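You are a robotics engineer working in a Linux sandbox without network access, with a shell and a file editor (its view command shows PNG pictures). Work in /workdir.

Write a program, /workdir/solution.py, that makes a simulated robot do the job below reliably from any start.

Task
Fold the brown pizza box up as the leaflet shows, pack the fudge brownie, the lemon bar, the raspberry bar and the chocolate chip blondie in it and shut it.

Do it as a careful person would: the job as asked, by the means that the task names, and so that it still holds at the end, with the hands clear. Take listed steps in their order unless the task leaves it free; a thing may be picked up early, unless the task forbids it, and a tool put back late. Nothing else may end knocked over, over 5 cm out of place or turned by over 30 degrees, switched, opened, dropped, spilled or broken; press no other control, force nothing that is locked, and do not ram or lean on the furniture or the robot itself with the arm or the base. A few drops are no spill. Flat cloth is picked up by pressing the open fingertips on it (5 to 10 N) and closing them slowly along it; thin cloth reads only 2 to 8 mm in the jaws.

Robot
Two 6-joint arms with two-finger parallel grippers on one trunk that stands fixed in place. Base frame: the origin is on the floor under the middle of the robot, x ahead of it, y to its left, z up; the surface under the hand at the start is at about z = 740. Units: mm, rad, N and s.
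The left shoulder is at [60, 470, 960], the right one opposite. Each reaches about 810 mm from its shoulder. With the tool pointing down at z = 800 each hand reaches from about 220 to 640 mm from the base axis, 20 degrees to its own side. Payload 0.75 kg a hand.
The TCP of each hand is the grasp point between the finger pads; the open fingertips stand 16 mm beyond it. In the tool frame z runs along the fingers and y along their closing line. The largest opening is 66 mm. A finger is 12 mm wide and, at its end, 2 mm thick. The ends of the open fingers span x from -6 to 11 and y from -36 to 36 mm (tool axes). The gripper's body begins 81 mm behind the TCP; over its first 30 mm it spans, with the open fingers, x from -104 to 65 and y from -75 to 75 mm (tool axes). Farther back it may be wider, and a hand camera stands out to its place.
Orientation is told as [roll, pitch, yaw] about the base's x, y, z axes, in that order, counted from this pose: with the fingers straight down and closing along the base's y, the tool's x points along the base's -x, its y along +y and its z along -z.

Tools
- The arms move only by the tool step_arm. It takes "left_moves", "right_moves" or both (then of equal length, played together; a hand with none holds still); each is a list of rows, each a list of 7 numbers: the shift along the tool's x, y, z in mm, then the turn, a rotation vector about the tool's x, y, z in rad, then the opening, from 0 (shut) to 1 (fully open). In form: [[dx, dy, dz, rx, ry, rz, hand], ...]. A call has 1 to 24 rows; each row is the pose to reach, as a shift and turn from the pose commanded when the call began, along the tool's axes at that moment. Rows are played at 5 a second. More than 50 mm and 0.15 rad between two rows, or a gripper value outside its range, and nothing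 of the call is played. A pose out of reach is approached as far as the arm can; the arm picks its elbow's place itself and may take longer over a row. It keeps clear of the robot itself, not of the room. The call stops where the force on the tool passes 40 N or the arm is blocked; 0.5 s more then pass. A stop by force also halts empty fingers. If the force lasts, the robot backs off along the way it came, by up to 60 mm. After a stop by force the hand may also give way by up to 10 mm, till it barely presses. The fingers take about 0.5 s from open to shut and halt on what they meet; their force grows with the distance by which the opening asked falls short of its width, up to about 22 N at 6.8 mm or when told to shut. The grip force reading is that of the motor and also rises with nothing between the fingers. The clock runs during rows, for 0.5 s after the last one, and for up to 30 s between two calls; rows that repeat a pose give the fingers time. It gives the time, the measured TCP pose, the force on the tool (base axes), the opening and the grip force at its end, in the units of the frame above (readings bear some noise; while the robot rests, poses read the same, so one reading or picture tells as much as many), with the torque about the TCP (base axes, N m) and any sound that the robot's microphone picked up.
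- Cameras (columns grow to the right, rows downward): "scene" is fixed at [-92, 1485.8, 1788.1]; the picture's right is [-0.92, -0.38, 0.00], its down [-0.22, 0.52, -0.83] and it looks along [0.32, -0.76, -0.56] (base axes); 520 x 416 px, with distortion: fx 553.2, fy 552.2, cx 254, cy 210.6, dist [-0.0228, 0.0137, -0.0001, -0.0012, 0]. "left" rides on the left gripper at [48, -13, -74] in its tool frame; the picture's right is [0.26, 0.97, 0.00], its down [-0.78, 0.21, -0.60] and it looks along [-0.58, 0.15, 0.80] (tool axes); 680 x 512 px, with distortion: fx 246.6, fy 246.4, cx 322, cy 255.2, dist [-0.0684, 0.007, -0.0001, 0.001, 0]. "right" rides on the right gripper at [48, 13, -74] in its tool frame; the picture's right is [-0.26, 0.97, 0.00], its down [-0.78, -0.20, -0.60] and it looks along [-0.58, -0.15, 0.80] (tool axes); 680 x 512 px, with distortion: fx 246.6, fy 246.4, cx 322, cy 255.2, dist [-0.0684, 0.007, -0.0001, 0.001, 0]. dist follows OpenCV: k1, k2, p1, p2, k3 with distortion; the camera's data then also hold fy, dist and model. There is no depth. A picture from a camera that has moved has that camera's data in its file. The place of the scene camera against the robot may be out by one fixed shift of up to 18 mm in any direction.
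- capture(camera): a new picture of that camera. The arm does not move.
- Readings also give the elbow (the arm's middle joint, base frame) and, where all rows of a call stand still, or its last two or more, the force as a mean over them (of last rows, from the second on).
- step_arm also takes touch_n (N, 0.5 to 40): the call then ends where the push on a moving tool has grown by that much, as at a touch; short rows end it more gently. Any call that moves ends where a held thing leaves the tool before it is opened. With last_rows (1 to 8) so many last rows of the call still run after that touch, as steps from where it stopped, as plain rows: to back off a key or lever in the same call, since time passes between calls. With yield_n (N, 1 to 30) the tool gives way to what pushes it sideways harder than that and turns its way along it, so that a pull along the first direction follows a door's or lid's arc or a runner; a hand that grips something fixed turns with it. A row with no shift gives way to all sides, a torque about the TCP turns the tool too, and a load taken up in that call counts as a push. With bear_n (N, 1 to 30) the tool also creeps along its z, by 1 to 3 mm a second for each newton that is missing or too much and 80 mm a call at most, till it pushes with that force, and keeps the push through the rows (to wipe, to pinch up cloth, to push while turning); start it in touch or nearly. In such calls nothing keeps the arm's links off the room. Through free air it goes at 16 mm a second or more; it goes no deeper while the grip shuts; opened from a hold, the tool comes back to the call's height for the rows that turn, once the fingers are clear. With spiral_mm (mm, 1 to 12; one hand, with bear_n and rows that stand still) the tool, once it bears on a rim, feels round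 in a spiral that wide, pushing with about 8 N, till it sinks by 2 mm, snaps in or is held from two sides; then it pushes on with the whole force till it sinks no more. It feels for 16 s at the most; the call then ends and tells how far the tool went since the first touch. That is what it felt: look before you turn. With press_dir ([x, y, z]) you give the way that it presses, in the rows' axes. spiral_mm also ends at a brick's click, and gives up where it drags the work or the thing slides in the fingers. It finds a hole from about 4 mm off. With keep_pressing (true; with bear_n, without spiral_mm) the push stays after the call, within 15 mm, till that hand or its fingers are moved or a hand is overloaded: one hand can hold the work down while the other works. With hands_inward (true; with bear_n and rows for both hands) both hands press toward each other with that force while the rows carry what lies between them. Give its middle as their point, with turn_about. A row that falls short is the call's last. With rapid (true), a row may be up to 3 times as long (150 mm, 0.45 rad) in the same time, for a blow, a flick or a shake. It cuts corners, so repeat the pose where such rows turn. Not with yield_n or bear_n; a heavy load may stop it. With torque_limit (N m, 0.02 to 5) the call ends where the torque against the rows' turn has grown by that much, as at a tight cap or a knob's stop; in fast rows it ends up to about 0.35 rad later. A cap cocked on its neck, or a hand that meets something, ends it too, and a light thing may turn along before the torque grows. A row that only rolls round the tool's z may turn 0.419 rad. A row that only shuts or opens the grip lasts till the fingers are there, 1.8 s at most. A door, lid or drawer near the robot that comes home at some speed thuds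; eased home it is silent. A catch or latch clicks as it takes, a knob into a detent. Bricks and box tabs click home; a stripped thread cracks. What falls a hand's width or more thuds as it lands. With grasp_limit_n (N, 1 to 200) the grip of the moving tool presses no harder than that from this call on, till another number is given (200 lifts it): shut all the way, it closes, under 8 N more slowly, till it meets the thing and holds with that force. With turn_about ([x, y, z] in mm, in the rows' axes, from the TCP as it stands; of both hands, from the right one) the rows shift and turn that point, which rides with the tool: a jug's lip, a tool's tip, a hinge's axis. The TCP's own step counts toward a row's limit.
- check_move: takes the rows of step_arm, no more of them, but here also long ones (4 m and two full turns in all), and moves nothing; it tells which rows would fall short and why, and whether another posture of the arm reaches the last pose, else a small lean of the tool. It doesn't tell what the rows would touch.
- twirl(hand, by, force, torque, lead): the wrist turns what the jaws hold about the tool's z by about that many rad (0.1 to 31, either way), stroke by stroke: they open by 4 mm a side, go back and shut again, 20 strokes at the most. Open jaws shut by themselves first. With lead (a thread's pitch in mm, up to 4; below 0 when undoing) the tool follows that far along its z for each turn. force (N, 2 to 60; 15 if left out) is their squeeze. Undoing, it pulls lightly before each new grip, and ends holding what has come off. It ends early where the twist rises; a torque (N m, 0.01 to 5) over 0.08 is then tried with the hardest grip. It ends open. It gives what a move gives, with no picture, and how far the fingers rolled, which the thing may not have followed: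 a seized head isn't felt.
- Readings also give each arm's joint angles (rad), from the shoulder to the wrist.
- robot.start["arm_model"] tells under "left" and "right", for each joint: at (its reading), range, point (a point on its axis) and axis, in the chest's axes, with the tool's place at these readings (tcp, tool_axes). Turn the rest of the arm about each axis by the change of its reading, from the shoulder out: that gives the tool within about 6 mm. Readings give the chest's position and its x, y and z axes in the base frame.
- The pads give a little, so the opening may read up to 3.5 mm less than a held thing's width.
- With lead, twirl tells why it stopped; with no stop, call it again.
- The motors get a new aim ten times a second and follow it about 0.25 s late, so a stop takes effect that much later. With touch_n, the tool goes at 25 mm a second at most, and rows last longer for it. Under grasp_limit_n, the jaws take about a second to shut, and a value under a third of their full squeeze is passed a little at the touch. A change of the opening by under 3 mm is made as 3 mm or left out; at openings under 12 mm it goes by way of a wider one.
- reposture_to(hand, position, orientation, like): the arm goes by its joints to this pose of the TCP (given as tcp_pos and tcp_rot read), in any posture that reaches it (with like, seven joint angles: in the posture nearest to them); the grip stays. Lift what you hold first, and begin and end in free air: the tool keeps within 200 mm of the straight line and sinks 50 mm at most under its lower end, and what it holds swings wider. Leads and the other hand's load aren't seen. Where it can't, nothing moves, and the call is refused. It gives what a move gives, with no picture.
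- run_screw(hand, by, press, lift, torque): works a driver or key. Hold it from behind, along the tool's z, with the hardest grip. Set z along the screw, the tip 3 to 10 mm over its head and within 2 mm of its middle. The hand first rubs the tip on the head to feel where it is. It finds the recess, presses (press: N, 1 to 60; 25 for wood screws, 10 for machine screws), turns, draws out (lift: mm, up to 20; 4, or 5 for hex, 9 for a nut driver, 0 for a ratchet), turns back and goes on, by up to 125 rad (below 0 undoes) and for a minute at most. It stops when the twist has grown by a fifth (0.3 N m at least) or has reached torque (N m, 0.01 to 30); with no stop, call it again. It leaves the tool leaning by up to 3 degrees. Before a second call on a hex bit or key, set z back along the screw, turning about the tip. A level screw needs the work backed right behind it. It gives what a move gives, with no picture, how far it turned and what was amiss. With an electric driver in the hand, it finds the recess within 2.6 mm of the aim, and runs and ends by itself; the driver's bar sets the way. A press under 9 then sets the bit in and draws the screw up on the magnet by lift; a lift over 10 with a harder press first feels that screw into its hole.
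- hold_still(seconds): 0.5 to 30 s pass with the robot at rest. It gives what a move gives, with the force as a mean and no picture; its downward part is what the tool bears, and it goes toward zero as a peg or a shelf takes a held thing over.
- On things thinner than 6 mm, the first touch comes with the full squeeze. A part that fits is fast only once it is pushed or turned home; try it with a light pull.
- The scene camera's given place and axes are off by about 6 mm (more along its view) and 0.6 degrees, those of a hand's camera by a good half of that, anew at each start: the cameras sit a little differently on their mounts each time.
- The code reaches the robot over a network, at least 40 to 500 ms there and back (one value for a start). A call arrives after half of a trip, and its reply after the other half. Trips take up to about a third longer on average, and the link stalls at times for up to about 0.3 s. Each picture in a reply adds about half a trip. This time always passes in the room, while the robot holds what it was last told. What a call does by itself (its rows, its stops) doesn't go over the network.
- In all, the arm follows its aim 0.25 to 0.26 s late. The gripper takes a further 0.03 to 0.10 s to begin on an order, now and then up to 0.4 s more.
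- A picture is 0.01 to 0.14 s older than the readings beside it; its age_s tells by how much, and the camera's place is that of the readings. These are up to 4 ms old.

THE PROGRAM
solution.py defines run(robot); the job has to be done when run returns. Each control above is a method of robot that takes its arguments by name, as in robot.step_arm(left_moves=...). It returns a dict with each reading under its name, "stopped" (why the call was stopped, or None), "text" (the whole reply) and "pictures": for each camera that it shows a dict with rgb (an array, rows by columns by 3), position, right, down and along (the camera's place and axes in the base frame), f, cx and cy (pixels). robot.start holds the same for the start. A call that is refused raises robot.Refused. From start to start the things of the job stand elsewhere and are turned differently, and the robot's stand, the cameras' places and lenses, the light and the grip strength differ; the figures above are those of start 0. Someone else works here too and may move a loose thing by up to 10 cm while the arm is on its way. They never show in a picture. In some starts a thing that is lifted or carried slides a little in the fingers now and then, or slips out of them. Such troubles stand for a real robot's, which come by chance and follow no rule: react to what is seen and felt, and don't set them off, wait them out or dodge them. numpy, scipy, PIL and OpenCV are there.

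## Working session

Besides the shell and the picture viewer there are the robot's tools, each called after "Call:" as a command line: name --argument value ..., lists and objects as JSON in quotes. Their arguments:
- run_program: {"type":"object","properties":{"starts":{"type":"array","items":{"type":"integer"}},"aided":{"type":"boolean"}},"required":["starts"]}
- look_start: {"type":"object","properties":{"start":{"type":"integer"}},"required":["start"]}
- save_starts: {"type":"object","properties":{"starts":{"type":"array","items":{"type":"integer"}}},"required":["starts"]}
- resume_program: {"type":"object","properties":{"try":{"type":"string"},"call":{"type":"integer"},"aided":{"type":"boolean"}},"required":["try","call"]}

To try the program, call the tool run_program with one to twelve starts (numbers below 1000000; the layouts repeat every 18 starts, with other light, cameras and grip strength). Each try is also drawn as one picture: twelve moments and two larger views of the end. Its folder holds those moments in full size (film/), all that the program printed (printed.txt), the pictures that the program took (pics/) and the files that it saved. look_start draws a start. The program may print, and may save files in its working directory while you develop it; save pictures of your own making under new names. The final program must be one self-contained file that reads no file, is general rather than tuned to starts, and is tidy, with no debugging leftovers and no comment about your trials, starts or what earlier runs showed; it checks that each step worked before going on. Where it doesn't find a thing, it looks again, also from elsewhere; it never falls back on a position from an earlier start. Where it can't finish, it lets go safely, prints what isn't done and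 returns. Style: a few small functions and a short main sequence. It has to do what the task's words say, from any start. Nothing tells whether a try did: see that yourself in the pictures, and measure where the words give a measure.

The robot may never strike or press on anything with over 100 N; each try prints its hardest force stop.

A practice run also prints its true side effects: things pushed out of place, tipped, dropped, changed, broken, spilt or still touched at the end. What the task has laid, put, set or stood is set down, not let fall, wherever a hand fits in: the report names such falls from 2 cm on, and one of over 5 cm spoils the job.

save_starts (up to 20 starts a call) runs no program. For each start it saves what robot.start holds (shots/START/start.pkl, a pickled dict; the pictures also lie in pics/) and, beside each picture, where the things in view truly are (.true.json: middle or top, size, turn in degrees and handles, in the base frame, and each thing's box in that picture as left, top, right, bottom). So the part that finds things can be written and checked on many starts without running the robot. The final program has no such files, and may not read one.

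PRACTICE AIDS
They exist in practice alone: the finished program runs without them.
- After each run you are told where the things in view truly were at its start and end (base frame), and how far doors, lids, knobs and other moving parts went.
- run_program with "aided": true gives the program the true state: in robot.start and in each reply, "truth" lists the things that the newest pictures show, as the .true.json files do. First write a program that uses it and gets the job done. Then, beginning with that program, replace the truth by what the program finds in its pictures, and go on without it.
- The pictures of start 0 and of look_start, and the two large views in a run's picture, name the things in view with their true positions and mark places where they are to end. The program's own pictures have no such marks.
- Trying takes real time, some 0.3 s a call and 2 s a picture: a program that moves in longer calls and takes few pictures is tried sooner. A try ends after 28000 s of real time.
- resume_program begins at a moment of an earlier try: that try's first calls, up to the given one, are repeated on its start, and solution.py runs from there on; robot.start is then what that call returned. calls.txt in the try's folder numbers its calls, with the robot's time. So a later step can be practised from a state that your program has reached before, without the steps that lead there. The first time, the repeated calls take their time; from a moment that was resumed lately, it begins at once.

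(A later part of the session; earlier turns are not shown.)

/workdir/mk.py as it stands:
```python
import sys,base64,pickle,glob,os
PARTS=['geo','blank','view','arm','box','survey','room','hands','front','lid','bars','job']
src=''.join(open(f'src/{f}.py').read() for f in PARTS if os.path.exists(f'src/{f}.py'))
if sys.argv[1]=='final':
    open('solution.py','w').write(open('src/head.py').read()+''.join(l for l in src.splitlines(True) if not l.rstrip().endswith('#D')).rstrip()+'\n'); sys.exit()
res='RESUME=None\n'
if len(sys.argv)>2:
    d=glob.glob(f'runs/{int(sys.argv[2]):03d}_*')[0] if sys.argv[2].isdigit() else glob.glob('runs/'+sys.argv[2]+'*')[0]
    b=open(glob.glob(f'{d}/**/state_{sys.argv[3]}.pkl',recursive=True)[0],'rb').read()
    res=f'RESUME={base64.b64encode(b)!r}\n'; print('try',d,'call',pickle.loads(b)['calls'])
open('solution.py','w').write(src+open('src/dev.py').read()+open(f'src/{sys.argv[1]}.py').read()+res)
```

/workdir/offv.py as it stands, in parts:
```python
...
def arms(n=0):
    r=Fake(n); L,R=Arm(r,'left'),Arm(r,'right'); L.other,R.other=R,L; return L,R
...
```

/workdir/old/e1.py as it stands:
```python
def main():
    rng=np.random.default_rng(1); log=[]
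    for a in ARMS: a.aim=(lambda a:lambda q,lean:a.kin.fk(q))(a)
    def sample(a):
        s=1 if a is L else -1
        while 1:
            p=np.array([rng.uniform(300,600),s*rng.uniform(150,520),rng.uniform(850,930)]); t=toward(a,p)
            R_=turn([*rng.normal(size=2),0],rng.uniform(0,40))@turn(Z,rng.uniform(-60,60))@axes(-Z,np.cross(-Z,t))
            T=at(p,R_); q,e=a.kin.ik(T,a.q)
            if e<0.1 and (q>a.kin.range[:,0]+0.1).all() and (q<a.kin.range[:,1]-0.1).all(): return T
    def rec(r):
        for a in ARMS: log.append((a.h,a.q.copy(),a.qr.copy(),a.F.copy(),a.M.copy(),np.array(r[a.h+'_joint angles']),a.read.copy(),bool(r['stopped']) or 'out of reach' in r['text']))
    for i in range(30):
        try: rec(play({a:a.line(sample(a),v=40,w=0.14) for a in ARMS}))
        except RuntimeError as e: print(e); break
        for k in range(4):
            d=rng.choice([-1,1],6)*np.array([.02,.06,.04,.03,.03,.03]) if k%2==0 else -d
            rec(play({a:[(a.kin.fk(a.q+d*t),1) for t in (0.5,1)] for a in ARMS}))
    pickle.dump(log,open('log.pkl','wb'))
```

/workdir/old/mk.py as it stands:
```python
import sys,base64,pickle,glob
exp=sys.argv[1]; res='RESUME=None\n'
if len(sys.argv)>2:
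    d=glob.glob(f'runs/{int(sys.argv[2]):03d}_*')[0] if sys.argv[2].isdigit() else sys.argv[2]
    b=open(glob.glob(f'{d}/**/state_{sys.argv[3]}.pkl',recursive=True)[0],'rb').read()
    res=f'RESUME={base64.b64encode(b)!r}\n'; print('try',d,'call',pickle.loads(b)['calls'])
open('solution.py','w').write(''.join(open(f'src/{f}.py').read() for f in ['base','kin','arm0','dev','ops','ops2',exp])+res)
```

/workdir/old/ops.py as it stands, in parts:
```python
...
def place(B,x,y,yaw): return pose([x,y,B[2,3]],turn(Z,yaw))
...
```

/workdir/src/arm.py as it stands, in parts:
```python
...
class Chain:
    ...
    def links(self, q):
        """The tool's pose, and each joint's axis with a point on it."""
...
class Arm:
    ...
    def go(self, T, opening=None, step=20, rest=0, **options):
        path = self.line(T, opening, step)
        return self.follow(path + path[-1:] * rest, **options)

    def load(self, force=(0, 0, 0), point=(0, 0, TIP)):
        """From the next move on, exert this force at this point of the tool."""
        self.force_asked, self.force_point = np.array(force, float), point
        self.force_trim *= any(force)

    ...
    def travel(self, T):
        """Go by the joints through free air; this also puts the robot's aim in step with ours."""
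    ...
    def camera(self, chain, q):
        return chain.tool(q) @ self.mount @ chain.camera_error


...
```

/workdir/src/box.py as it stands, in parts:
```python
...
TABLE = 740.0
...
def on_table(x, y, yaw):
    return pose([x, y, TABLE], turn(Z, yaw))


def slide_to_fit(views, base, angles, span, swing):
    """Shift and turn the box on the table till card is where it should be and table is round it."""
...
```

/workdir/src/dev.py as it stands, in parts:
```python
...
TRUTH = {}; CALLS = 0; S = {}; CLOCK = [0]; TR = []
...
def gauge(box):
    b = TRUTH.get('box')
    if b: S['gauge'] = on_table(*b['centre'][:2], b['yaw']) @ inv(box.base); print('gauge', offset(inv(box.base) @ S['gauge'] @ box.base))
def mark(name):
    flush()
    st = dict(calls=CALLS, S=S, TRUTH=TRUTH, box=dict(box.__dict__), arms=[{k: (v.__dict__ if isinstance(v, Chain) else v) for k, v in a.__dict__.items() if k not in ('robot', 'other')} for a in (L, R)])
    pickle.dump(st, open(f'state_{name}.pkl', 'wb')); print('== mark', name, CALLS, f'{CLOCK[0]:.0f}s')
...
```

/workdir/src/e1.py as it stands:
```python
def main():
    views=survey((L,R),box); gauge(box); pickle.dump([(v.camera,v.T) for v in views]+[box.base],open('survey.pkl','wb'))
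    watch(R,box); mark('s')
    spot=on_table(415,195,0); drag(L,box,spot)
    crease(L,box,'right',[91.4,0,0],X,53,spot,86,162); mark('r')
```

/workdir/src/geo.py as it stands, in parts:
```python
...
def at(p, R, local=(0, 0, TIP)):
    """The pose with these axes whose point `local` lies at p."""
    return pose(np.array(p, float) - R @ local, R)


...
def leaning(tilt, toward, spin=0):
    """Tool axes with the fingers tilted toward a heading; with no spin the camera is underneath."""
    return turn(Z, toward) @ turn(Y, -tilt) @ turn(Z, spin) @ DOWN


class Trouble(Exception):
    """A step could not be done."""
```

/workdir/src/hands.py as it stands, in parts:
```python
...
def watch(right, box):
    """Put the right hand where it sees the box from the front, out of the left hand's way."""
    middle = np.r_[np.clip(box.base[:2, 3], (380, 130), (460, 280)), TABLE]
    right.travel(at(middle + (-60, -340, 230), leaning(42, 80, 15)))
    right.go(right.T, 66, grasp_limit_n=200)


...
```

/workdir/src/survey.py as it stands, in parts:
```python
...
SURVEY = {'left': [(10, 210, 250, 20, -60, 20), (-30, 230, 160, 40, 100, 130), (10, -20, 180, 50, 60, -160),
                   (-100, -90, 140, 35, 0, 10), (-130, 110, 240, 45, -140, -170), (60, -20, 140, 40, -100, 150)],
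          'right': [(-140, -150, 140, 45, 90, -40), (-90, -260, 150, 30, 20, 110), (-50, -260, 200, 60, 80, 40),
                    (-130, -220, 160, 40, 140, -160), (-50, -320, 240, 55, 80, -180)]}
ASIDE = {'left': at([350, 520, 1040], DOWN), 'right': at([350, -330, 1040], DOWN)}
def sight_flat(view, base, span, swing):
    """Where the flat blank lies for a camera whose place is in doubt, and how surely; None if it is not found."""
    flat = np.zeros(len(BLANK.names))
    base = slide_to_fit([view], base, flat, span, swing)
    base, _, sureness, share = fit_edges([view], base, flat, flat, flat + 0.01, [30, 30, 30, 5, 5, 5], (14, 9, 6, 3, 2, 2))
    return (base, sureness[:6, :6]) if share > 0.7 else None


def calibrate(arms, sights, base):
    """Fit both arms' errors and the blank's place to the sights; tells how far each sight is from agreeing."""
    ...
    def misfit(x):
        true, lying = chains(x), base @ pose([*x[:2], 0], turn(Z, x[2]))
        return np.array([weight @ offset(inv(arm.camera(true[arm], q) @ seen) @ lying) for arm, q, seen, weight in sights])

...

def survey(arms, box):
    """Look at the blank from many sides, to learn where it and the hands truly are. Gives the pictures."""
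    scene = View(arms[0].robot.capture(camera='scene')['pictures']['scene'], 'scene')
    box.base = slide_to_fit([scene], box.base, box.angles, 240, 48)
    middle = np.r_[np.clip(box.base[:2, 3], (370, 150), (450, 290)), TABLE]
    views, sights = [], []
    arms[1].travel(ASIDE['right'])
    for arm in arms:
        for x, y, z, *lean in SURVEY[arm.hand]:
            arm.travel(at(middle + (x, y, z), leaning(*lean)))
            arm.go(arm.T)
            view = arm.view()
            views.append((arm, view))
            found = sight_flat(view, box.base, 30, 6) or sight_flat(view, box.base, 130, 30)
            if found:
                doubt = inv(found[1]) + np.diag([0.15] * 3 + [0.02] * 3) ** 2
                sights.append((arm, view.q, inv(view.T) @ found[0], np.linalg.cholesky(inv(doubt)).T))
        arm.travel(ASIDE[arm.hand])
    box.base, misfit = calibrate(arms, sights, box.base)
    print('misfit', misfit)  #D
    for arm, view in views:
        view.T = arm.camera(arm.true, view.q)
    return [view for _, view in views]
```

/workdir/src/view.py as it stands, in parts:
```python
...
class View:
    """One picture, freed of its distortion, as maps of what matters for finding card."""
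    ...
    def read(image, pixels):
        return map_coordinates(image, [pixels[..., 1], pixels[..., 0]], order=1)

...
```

```bash
cd /workdir; cat offv.py tools.py last.py top.py; ls runs | tail -12
```

```text
import pickle,glob,json,time,sys,os
from PIL import Image
for f in ('geo','blank','view','arm','box','survey'):
    if os.path.exists(f'/workdir/src/{f}.py'): exec(open(f'/workdir/src/{f}.py').read())
np.set_printoptions(precision=1,suppress=True,linewidth=220)
from tools import load,sheet
def draw(v,frames,angles,scale=1.5,reach=3):
    im=cv2.resize(np.clip(v.rgb*210,0,255).astype(np.uint8),None,fx=scale,fy=scale,interpolation=cv2.INTER_CUBIC)
    i,p,n,o,off,top=v.matches(frames,angles,np.ones(len(BLANK.owner),bool),reach)
    for u,oo,t in zip(v.pixels(p),o,top):
        c=(255,0,0) if t<0.25 else (0,200,0) if oo else (0,80,255)
        cv2.circle(im,tuple((((u+0.5)*scale-0.5)*8).round().astype(int)),12,c,-1,cv2.LINE_AA,3)
    return im
class Fake:
    def __init__(s,n): s.start=pickle.load(open(f'/workdir/shots/{n}/start.pkl','rb'))
def arms(n=0):
    r=Fake(n); L,R=Arm(r,'left'),Arm(r,'right'); L.other,R.other=R,L; return L,R
HAND=np.array([(0,36,16),(0,-36,16),(0,75,-81),(0,-75,-81),(65,0,-70),(-125,30,-105),(-125,-30,-105),(-125,0,-150),(45,0,-200),(-45,0,-200),(0,45,-200),(0,-45,-200)],float)
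import numpy as np, json, cv2
from PIL import Image
from scipy.spatial.transform import Rotation as Rot
def load(p):
    d=json.load(open(p+'.json')); d={k:(np.array(v) if isinstance(v,list) else v) for k,v in d.items()}
    d['rgb']=np.array(Image.open(p+'.png').convert('RGB')); return d
def camT(pic):
    T=np.eye(4); R=np.c_[pic['right'],pic['down'],pic['along']]; u,_,vt=np.linalg.svd(R); T[:3,:3]=u@vt; T[:3,3]=pic['position']; return T
def proj(pic,T,P):
    Q=(np.asarray(P,float)-T[:3,3])@T[:3,:3]
    x=Q[...,0]/Q[...,2]; y=Q[...,1]/Q[...,2]; k1,k2,p1,p2,k3=pic['dist']; r2=x*x+y*y
    s=1+k1*r2+k2*r2*r2
    return np.stack([pic['f']*(x*s+2*p1*x*y+p2*(r2+2*x*x))+pic['cx'],pic['fy']*(y*s+p1*(r2+2*y*y)+2*p2*x*y)+pic['cy']],-1)
def boxT(x,y,yaw,z=740):
    T=np.eye(4); T[:3,:3]=Rot.from_euler('z',yaw,degrees=True).as_matrix(); T[:3,3]=[x,y,z]; return T
def rect(pic,T,xr=(-170,170),yr=(-240,410),z=3,s=2):
    X,Y=np.meshgrid(np.arange(xr[0]*s,xr[1]*s)/s,np.arange(yr[0]*s,yr[1]*s)/s,indexing='ij')
    uv=proj(pic,T,np.stack([X,Y,np.full_like(X,z)],-1)).astype(np.float32)
    return cv2.remap(pic['rgb'],uv[...,0],uv[...,1],cv2.INTER_CUBIC)
def sheet(files,out='v/a.png',cols=2,scale=1.0):
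    ims=[Image.open(f).convert('RGB') if isinstance(f,str) else Image.fromarray(f) for f in files]
    w=int(max(i.size[0] for i in ims)*scale); h=int(max(i.size[1] for i in ims)*scale)
    W=Image.new('RGB',(w*cols,h*((len(ims)+cols-1)//cols)))
    for j,i in enumerate(ims): W.paste(i.resize((int(i.size[0]*scale),int(i.size[1]*scale)),Image.LANCZOS),(w*(j%cols),h*(j//cols)))
    W.save(out)
import sys,glob,os
from tools import *
d=sorted(glob.glob('runs/*'),key=os.path.getmtime)[-1]
a=sys.argv[1:]
if a and a[0].startswith('runs/'): d=a.pop(0)
print(d)
if not a or a[0]!='q': print(open(d+'/printed.txt').read()[-9000:])
else: a.pop(0)
f=[x for x in sorted(glob.glob(d+'/pics/*.png')) if not os.path.basename(x).startswith('000')]
if a: f=eval('f['+a[0]+']')
print([os.path.basename(x)[:-4] for x in f])
if f: sheet(f,'v/a.png',2 if len(f)<=4 else 3 if len(f)<=9 else 4,1.0 if len(f)<=2 else 0.9 if len(f)<=4 else 0.66 if len(f)<=9 else 0.5)
from tools import *
from PIL import ImageDraw
ims=[]
for s in range(18):
    acc=np.zeros((700//3+1,1300//3+1,3)); W=np.zeros(acc.shape[:2])+1e-12
    Xs,Ys=np.meshgrid(800-np.arange(acc.shape[0])*3.,850-np.arange(acc.shape[1])*3.,indexing='ij'); P=np.stack([Xs,Ys,Xs*0+742],-1)
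    for c,w0 in (('scene',1),('left',3),('right',3)):
        p=load(f'shots/{s}/pics/000_{c}'); T=camT(p); uv=proj(p,T,P).astype(np.float32); Q=(P-T[:3,3])@T[:3,:3]
        im=cv2.remap(p['rgb'],uv[...,0],uv[...,1],cv2.INTER_LINEAR).astype(float)
        ok=(Q[...,2]>0)&(np.hypot(Q[...,0],Q[...,1])<2*Q[...,2])&(uv[...,0]>0)&(uv[...,1]>0)&(uv[...,0]<p['rgb'].shape[1]-1)&(uv[...,1]<p['rgb'].shape[0]-1)
        w=ok*np.where(im.max(-1)>75,1,1e-4)*(1 if c=='scene' else 1e-2)
        acc+=im*w[...,None]; W+=w
    I=Image.fromarray((acc/W[...,None]).astype(np.uint8)); d=ImageDraw.Draw(I); f=lambda x,y:((850-y)/3,(800-x)/3)
    for sy in (470,-470): d.ellipse([*f(60+598,sy+598),*f(60-598,sy-598)],outline='blue')
    d.ellipse([*f(60+700,-470+700),*f(60-700,-470-700)],outline='cyan')
    for x in range(200,800,100): d.line([f(x,850),f(x,830)],fill='red'); d.text(f(x+10,828),str(x),fill='red')
    for y in range(-400,900,200): d.line([f(100,y),f(125,y)],fill='red'); d.text(f(160,y),str(y),fill='red')
    d.text((200,2),str(s),fill='red'); ims.append(np.array(I))
sheet(ims,'v/a.png',3)
074_start0
075_start0
076_start0
077_start0
078_start0
080_start4
081_start0
081_start1
081_start11
081_start16
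081_start9
082_start0
```

```bash
cd /workdir && python top.py && python -c "
from PIL import Image
im=Image.open('v/a.png'); print(im.size)"
```

```text
(1302, 1404)
```

View /workdir/v/a.png

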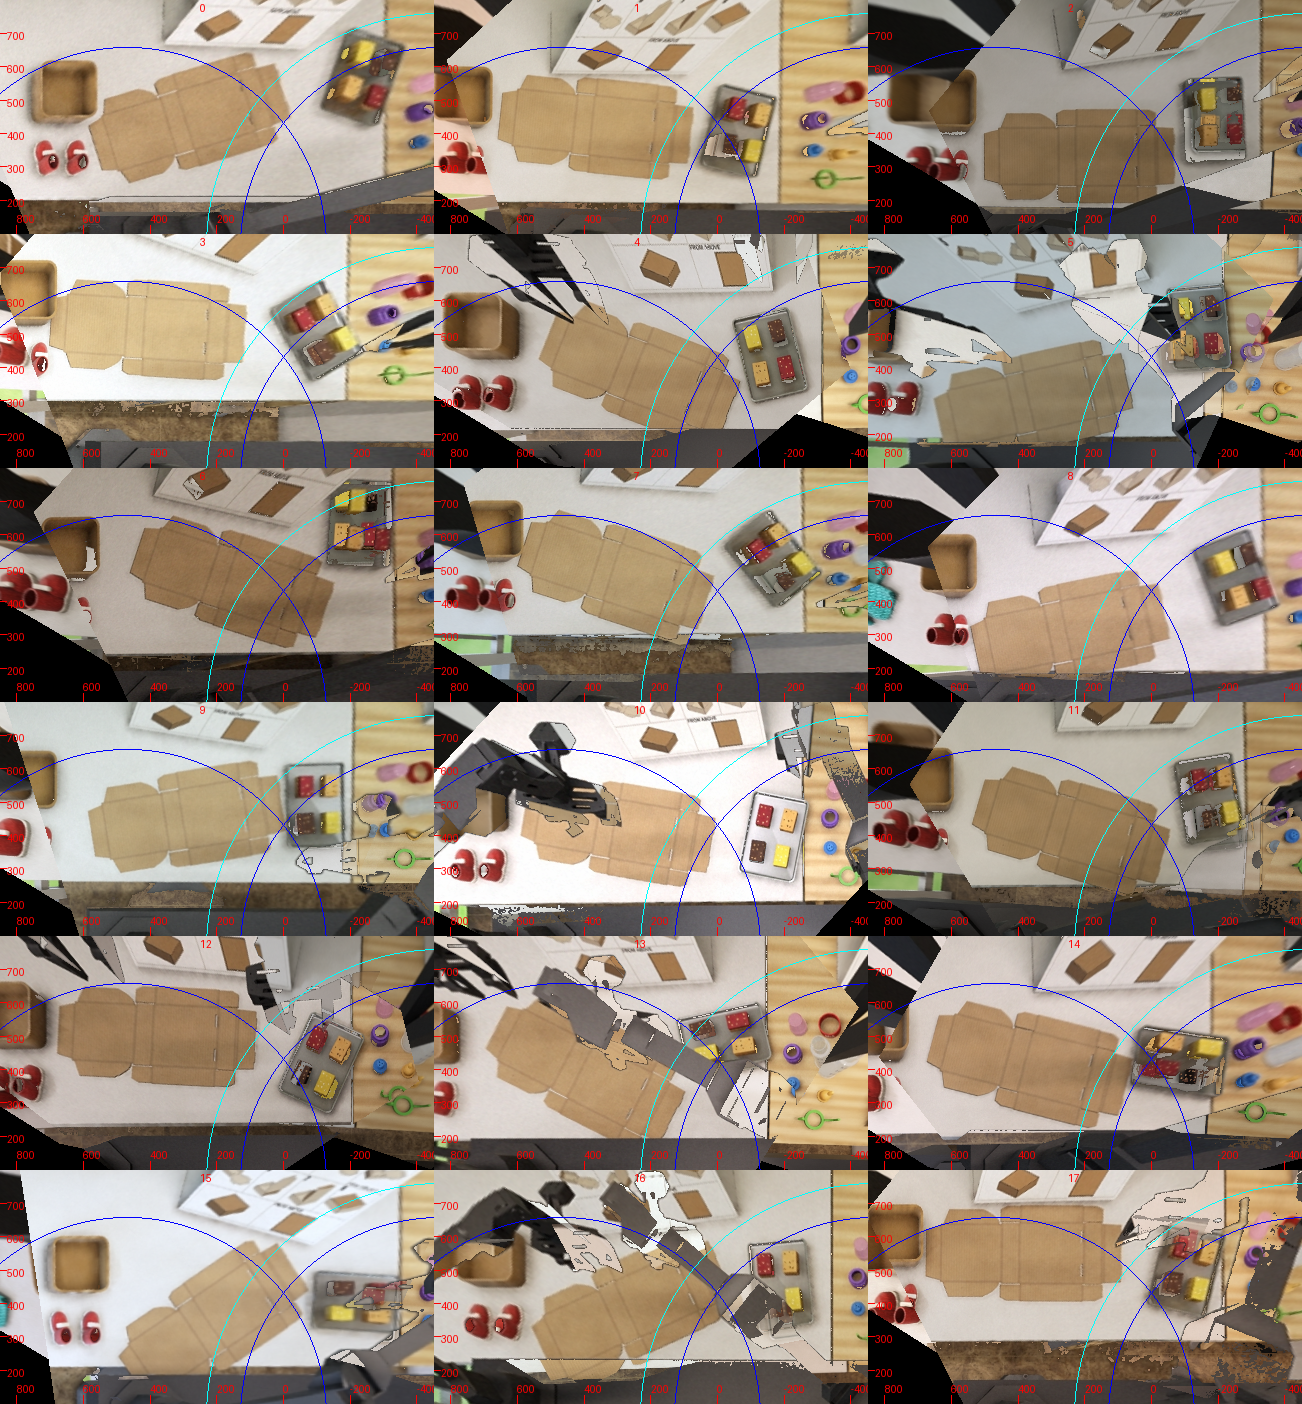

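```bash
cd /workdir && python -c "
from offv import *
L,R=arms(0)
np.set_printoptions(precision=2)
print(L.true.point,L.true.axis,L.true.zero,L.true.limits,L.true.home,sep='\n')
T,a,o=L.true.links(np.zeros(6)); print(T,a,o,sep='\n')
import json
for t in json.load(open('shots/1/pics/000_scene.true.json')) if os.path.exists('shots/1/pics/000_scene.true.json') else []:
    if 'pizza' not in t['name']: print({k:v for k,v in t.items() if k!='box'})
"; ls shots/1 shots/1/pics; cat runs/082_start0/printed.txt | head -50
```

```text
[[  60.2  470.1  911.8]
 [  60.2  470.1  959.9]
 [ 138.7  328.3 1219.3]
 [ 234.7  154.8 1244.7]
 [ 282.8   68.  1257.4]
 [ 282.1   69.2 1152.7]]
[[ 0.    0.   -1.  ]
 [ 0.87  0.48  0.  ]
 [ 0.87  0.48  0.  ]
 [-0.48  0.87 -0.13]
 [ 0.87  0.48 -0.  ]
 [ 0.01 -0.01  1.  ]]
[1.07 0.36 1.08 0.   1.71 1.06]
[[-3.05 -1.82  0.03 -3.05 -1.83 -3.05]
 [ 3.05  1.22  3.11  3.05  2.2   3.05]]
[[  -1.      0.     -0.01  281.5 ]
 [   0.      1.      0.01   70.2 ]
 [   0.01    0.01   -1.   1057.7 ]
 [   0.      0.      0.      1.  ]]
[[   1.      0.     -0.    119.84]
 [  -0.      1.     -0.    470.04]
 [   0.      0.      1.   1759.58]
 [   0.      0.      0.      1.  ]]
[[ 0.  0. -1.]
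 [-0.  1.  0.]
 [-0.  1. -0.]
 [-0.  0. -1.]
 [-0.  1.  0.]
 [-0.  0. -1.]]
[[  60.2   470.1   911.8 ]
 [  60.2   470.1   959.9 ]
 [ 119.81  470.11 1259.91]
 [ 119.81  470.08 1459.82]
 [ 119.82  470.12 1559.86]
 [ 119.86  470.12 1664.57]]
shots/1:
pics
start.pkl

shots/1/pics:
000_left.json
000_left.png
000_left.true.json
000_right.json
000_right.png
000_right.true.json
000_scene.json
000_scene.png
000_scene.true.json
misfit [2.6 3.  2.2 3.2 3.6 2.3 1.  1.1 2.3 1.  0.8]
gauge [1.8 2.7 0.  0.  0.  0.6]
== mark s 39 54s
42 57s  [457 197] 16 sh0.87 err [-0.1  0.8] -0.0 
64 86s  [425 197] 14 sh0.92 err [-0.1  0.6] 0.4 
     a-2[g62 F22 ] a12[g62 F26 ri17] a24[g48 F23 ri3] f37[g34 F18 ] f41[g21 F20 ] f46[g6 F19 ] f25[g65 F17 ]
89 123s  [415 194] 15 sh0.83 err [1.  0.6] 0.1 ri3
     a-2[g61 F24 ] a12[g60 F27 ri20] a24[g58 F25 ri33] a36[g57 F22 ri45] a46[g55 F27 ri57] f36[g64 F11 ri26]
112 159s  [410 191] 14 sh0.90 err [0.4 0.5] -0.1 ri25
     a-3[g58 F31 ] a12[g53 F25 ri49] f37[g42 F18 ri77]
   ! 125 ['stopped in row 6 (left hand): the held thing left the tool; the commanded pose is now the measured one']
     f41[g23 F6 ri102] f46[g4 F14 ri129] f25[g66 F7 ri71]
134 193s  [402 190] 15 sh0.91 err [0.3 0.1] -0.1 ri72 rbe-6(0)
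     f28[g53 F22 ri102] f32[g36 F18 ri124] f35[g21 F18 rbe-8,ri141,rfe-8] f25[g65 F17 rbe-10,ri87,rfe-10]
155 248s  [408 192] 17 sh0.87 err [0.3 0.5] 0.3 ri88 rfe-11 rbe-13(-10)
== mark r 155 248sTraceback (most recent call last):
  File "<string>", line 9, in <module>
    if 'pizza' not in t['name']: print({k:v for k,v in t.items() if k!='box'})
                      ~^^^^^^^^
TypeError: string indices must be integers, not 'str'
```

```bash
cd /workdir && python -c "
import json
d=json.load(open('shots/1/pics/000_scene.true.json')); print(d.keys())
for k,v in d.items():
    if isinstance(v,list):
        for t in v:
            if 'pizza' not in t['name']: print({k:v for k,v in t.items() if k not in('box',)})
import numpy as np
for s in range(18):
    T={}
    for c in ('scene','left','right'):
        d=json.load(open(f'shots/{s}/pics/000_{c}.true.json'))
        for v in d.values():
            if isinstance(v,list):
                for t in v: T[t['name']]=t
    print(s,[(n[:7],[round(x) for x in t['centre'][:2]],round(t['yaw'])) for n,t in T.items() if any(w in n for w in ('leaf','sheet','basket','shoe'))])
"
```

```text
dict_keys(['time_s', 'things'])
{'name': 'fudge brownie', 'centre': [373.0, -20.0, 754.0], 'size': [42.0, 64.0, 20.0], 'yaw': -100.0, 'tilt': 0, 'foot_top_z': [744.0, 764.0]}
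{'name': 'lemon bar', 'centre': [356.0, -93.0, 754.0], 'size': [42.0, 64.0, 20.0], 'yaw': -102.0, 'tilt': 0, 'foot_top_z': [744.0, 764.0]}
{'name': 'raspberry bar', 'centre': [480.0, -45.0, 754.0], 'size': [42.0, 64.0, 20.0], 'yaw': -104.0, 'tilt': 0, 'foot_top_z': [744.0, 764.0]}
{'name': 'chocolate chip blondie', 'centre': [463.0, -118.0, 754.0], 'size': [42.0, 64.0, 20.0], 'yaw': -106.0, 'tilt': 0, 'foot_top_z': [744.0, 764.0]}
{'name': 'small baking sheet', 'centre': [418.0, -69.0, 746.0], 'size': [170.0, 250.0, 12.0], 'yaw': -103.0, 'tilt': 0, 'foot_top_z': [740.0, 752.0]}
{'name': 'air vent', 'centre': [360.0, -295.0, 751.0], 'size': [41.0, 41.0, 22.0], 'yaw': -90.0, 'tilt': 0, 'foot_top_z': [740.0, 762.0]}
{'name': 'bottle collar', 'centre': [450.0, -295.0, 752.0], 'size': [54.0, 54.0, 24.0], 'yaw': -90.0, 'tilt': 0, 'foot_top_z': [740.0, 764.0]}
0 [('small b', [555, -230], 71)]
1 [('small b', [418, -69], -103)]
2 [('small b', [472, -201], 93)]
3 [('small b', [505, -103], -59)]
4 [('small b', [435, -156], 104)]
5 [('small b', [526, -141], 95)]
6 []
7 [('small b', [524, -201], -51)]
8 [('small b', [479, -260], 110)]
9 [('small b', [485, -90], -88)]
10 [('small b', [396, -172], -102)]
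11 [('small b', [507, -188], -81)]
12 [('small b', [421, -121], -115)]
13 []
14 [('small b', [416, -55], -9)]
15 [('small b', [392, -219], 176)]
16 [('small b', [434, -214], -84)]
17 []
```

```bash
cd /workdir && python - <<'E'
s=open('src/survey.py').read()
i=s.index('def survey(')
s=s[:i]+'''def survey(arms, box):
    """Look at the blank from many sides, to learn where it and the hands truly are. Gives the pictures."""
    arms[1].travel(ASIDE['right'])
    for _ in range(3):
        scene = View(arms[0].robot.capture(camera='scene')['pictures']['scene'], 'scene')
        box.base = slide_to_fit([scene], on_table(430, 220, 0), box.angles, 240, 48)
        middle = np.r_[np.clip(box.base[:2, 3], (370, 150), (450, 290)), TABLE]
        views, sights = [], []
        for arm in arms:
            for T in [at(middle + place[:3], leaning(*place[3:])) for place in SURVEY[arm.hand]] + [ASIDE[arm.hand]]:
                arm.travel(T)
                arm.go(arm.T)
                view = arm.view()
                views.append((arm, view))
                found = T is not ASIDE[arm.hand] and (sight_flat(view, box.base, 30, 6) or sight_flat(view, box.base, 130, 30))
                if found:
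                    doubt = inv(found[1]) + np.diag([0.15] * 3 + [0.02] * 3) ** 2
                    sights.append((arm, view.q, inv(view.T) @ found[0], np.linalg.cholesky(inv(doubt)).T))
        if len(sights) < 9:
            continue
        box.base, misfit = calibrate(arms, sights, box.base)
        print('misfit', misfit)  #D
        if misfit.max() < 9:
            for arm, view in views:
                view.T = arm.camera(arm.true, view.q)
            return [view for _, view in views]
    raise Trouble('the flat box is not found')


'''
open('src/survey.py','w').write(s)
open('src/e1.py','w').write('''def main():
    views=survey((L,R),box); gauge(box)
    for p in ([400,-150,960],[500,-200,960],[440,-60,900]):
        R.travel(at(p,leaning(10,50))); R.go(R.T); views.append(R.view())
    pickle.dump([(v.camera,v.T) for v in views]+[box.base,TRUTH,S],open('survey.pkl','wb'))
    R.travel(ASIDE['right']); watch(R,box); mark('s')
''')
E
python mk.py e1
```

```text
(no output)
```

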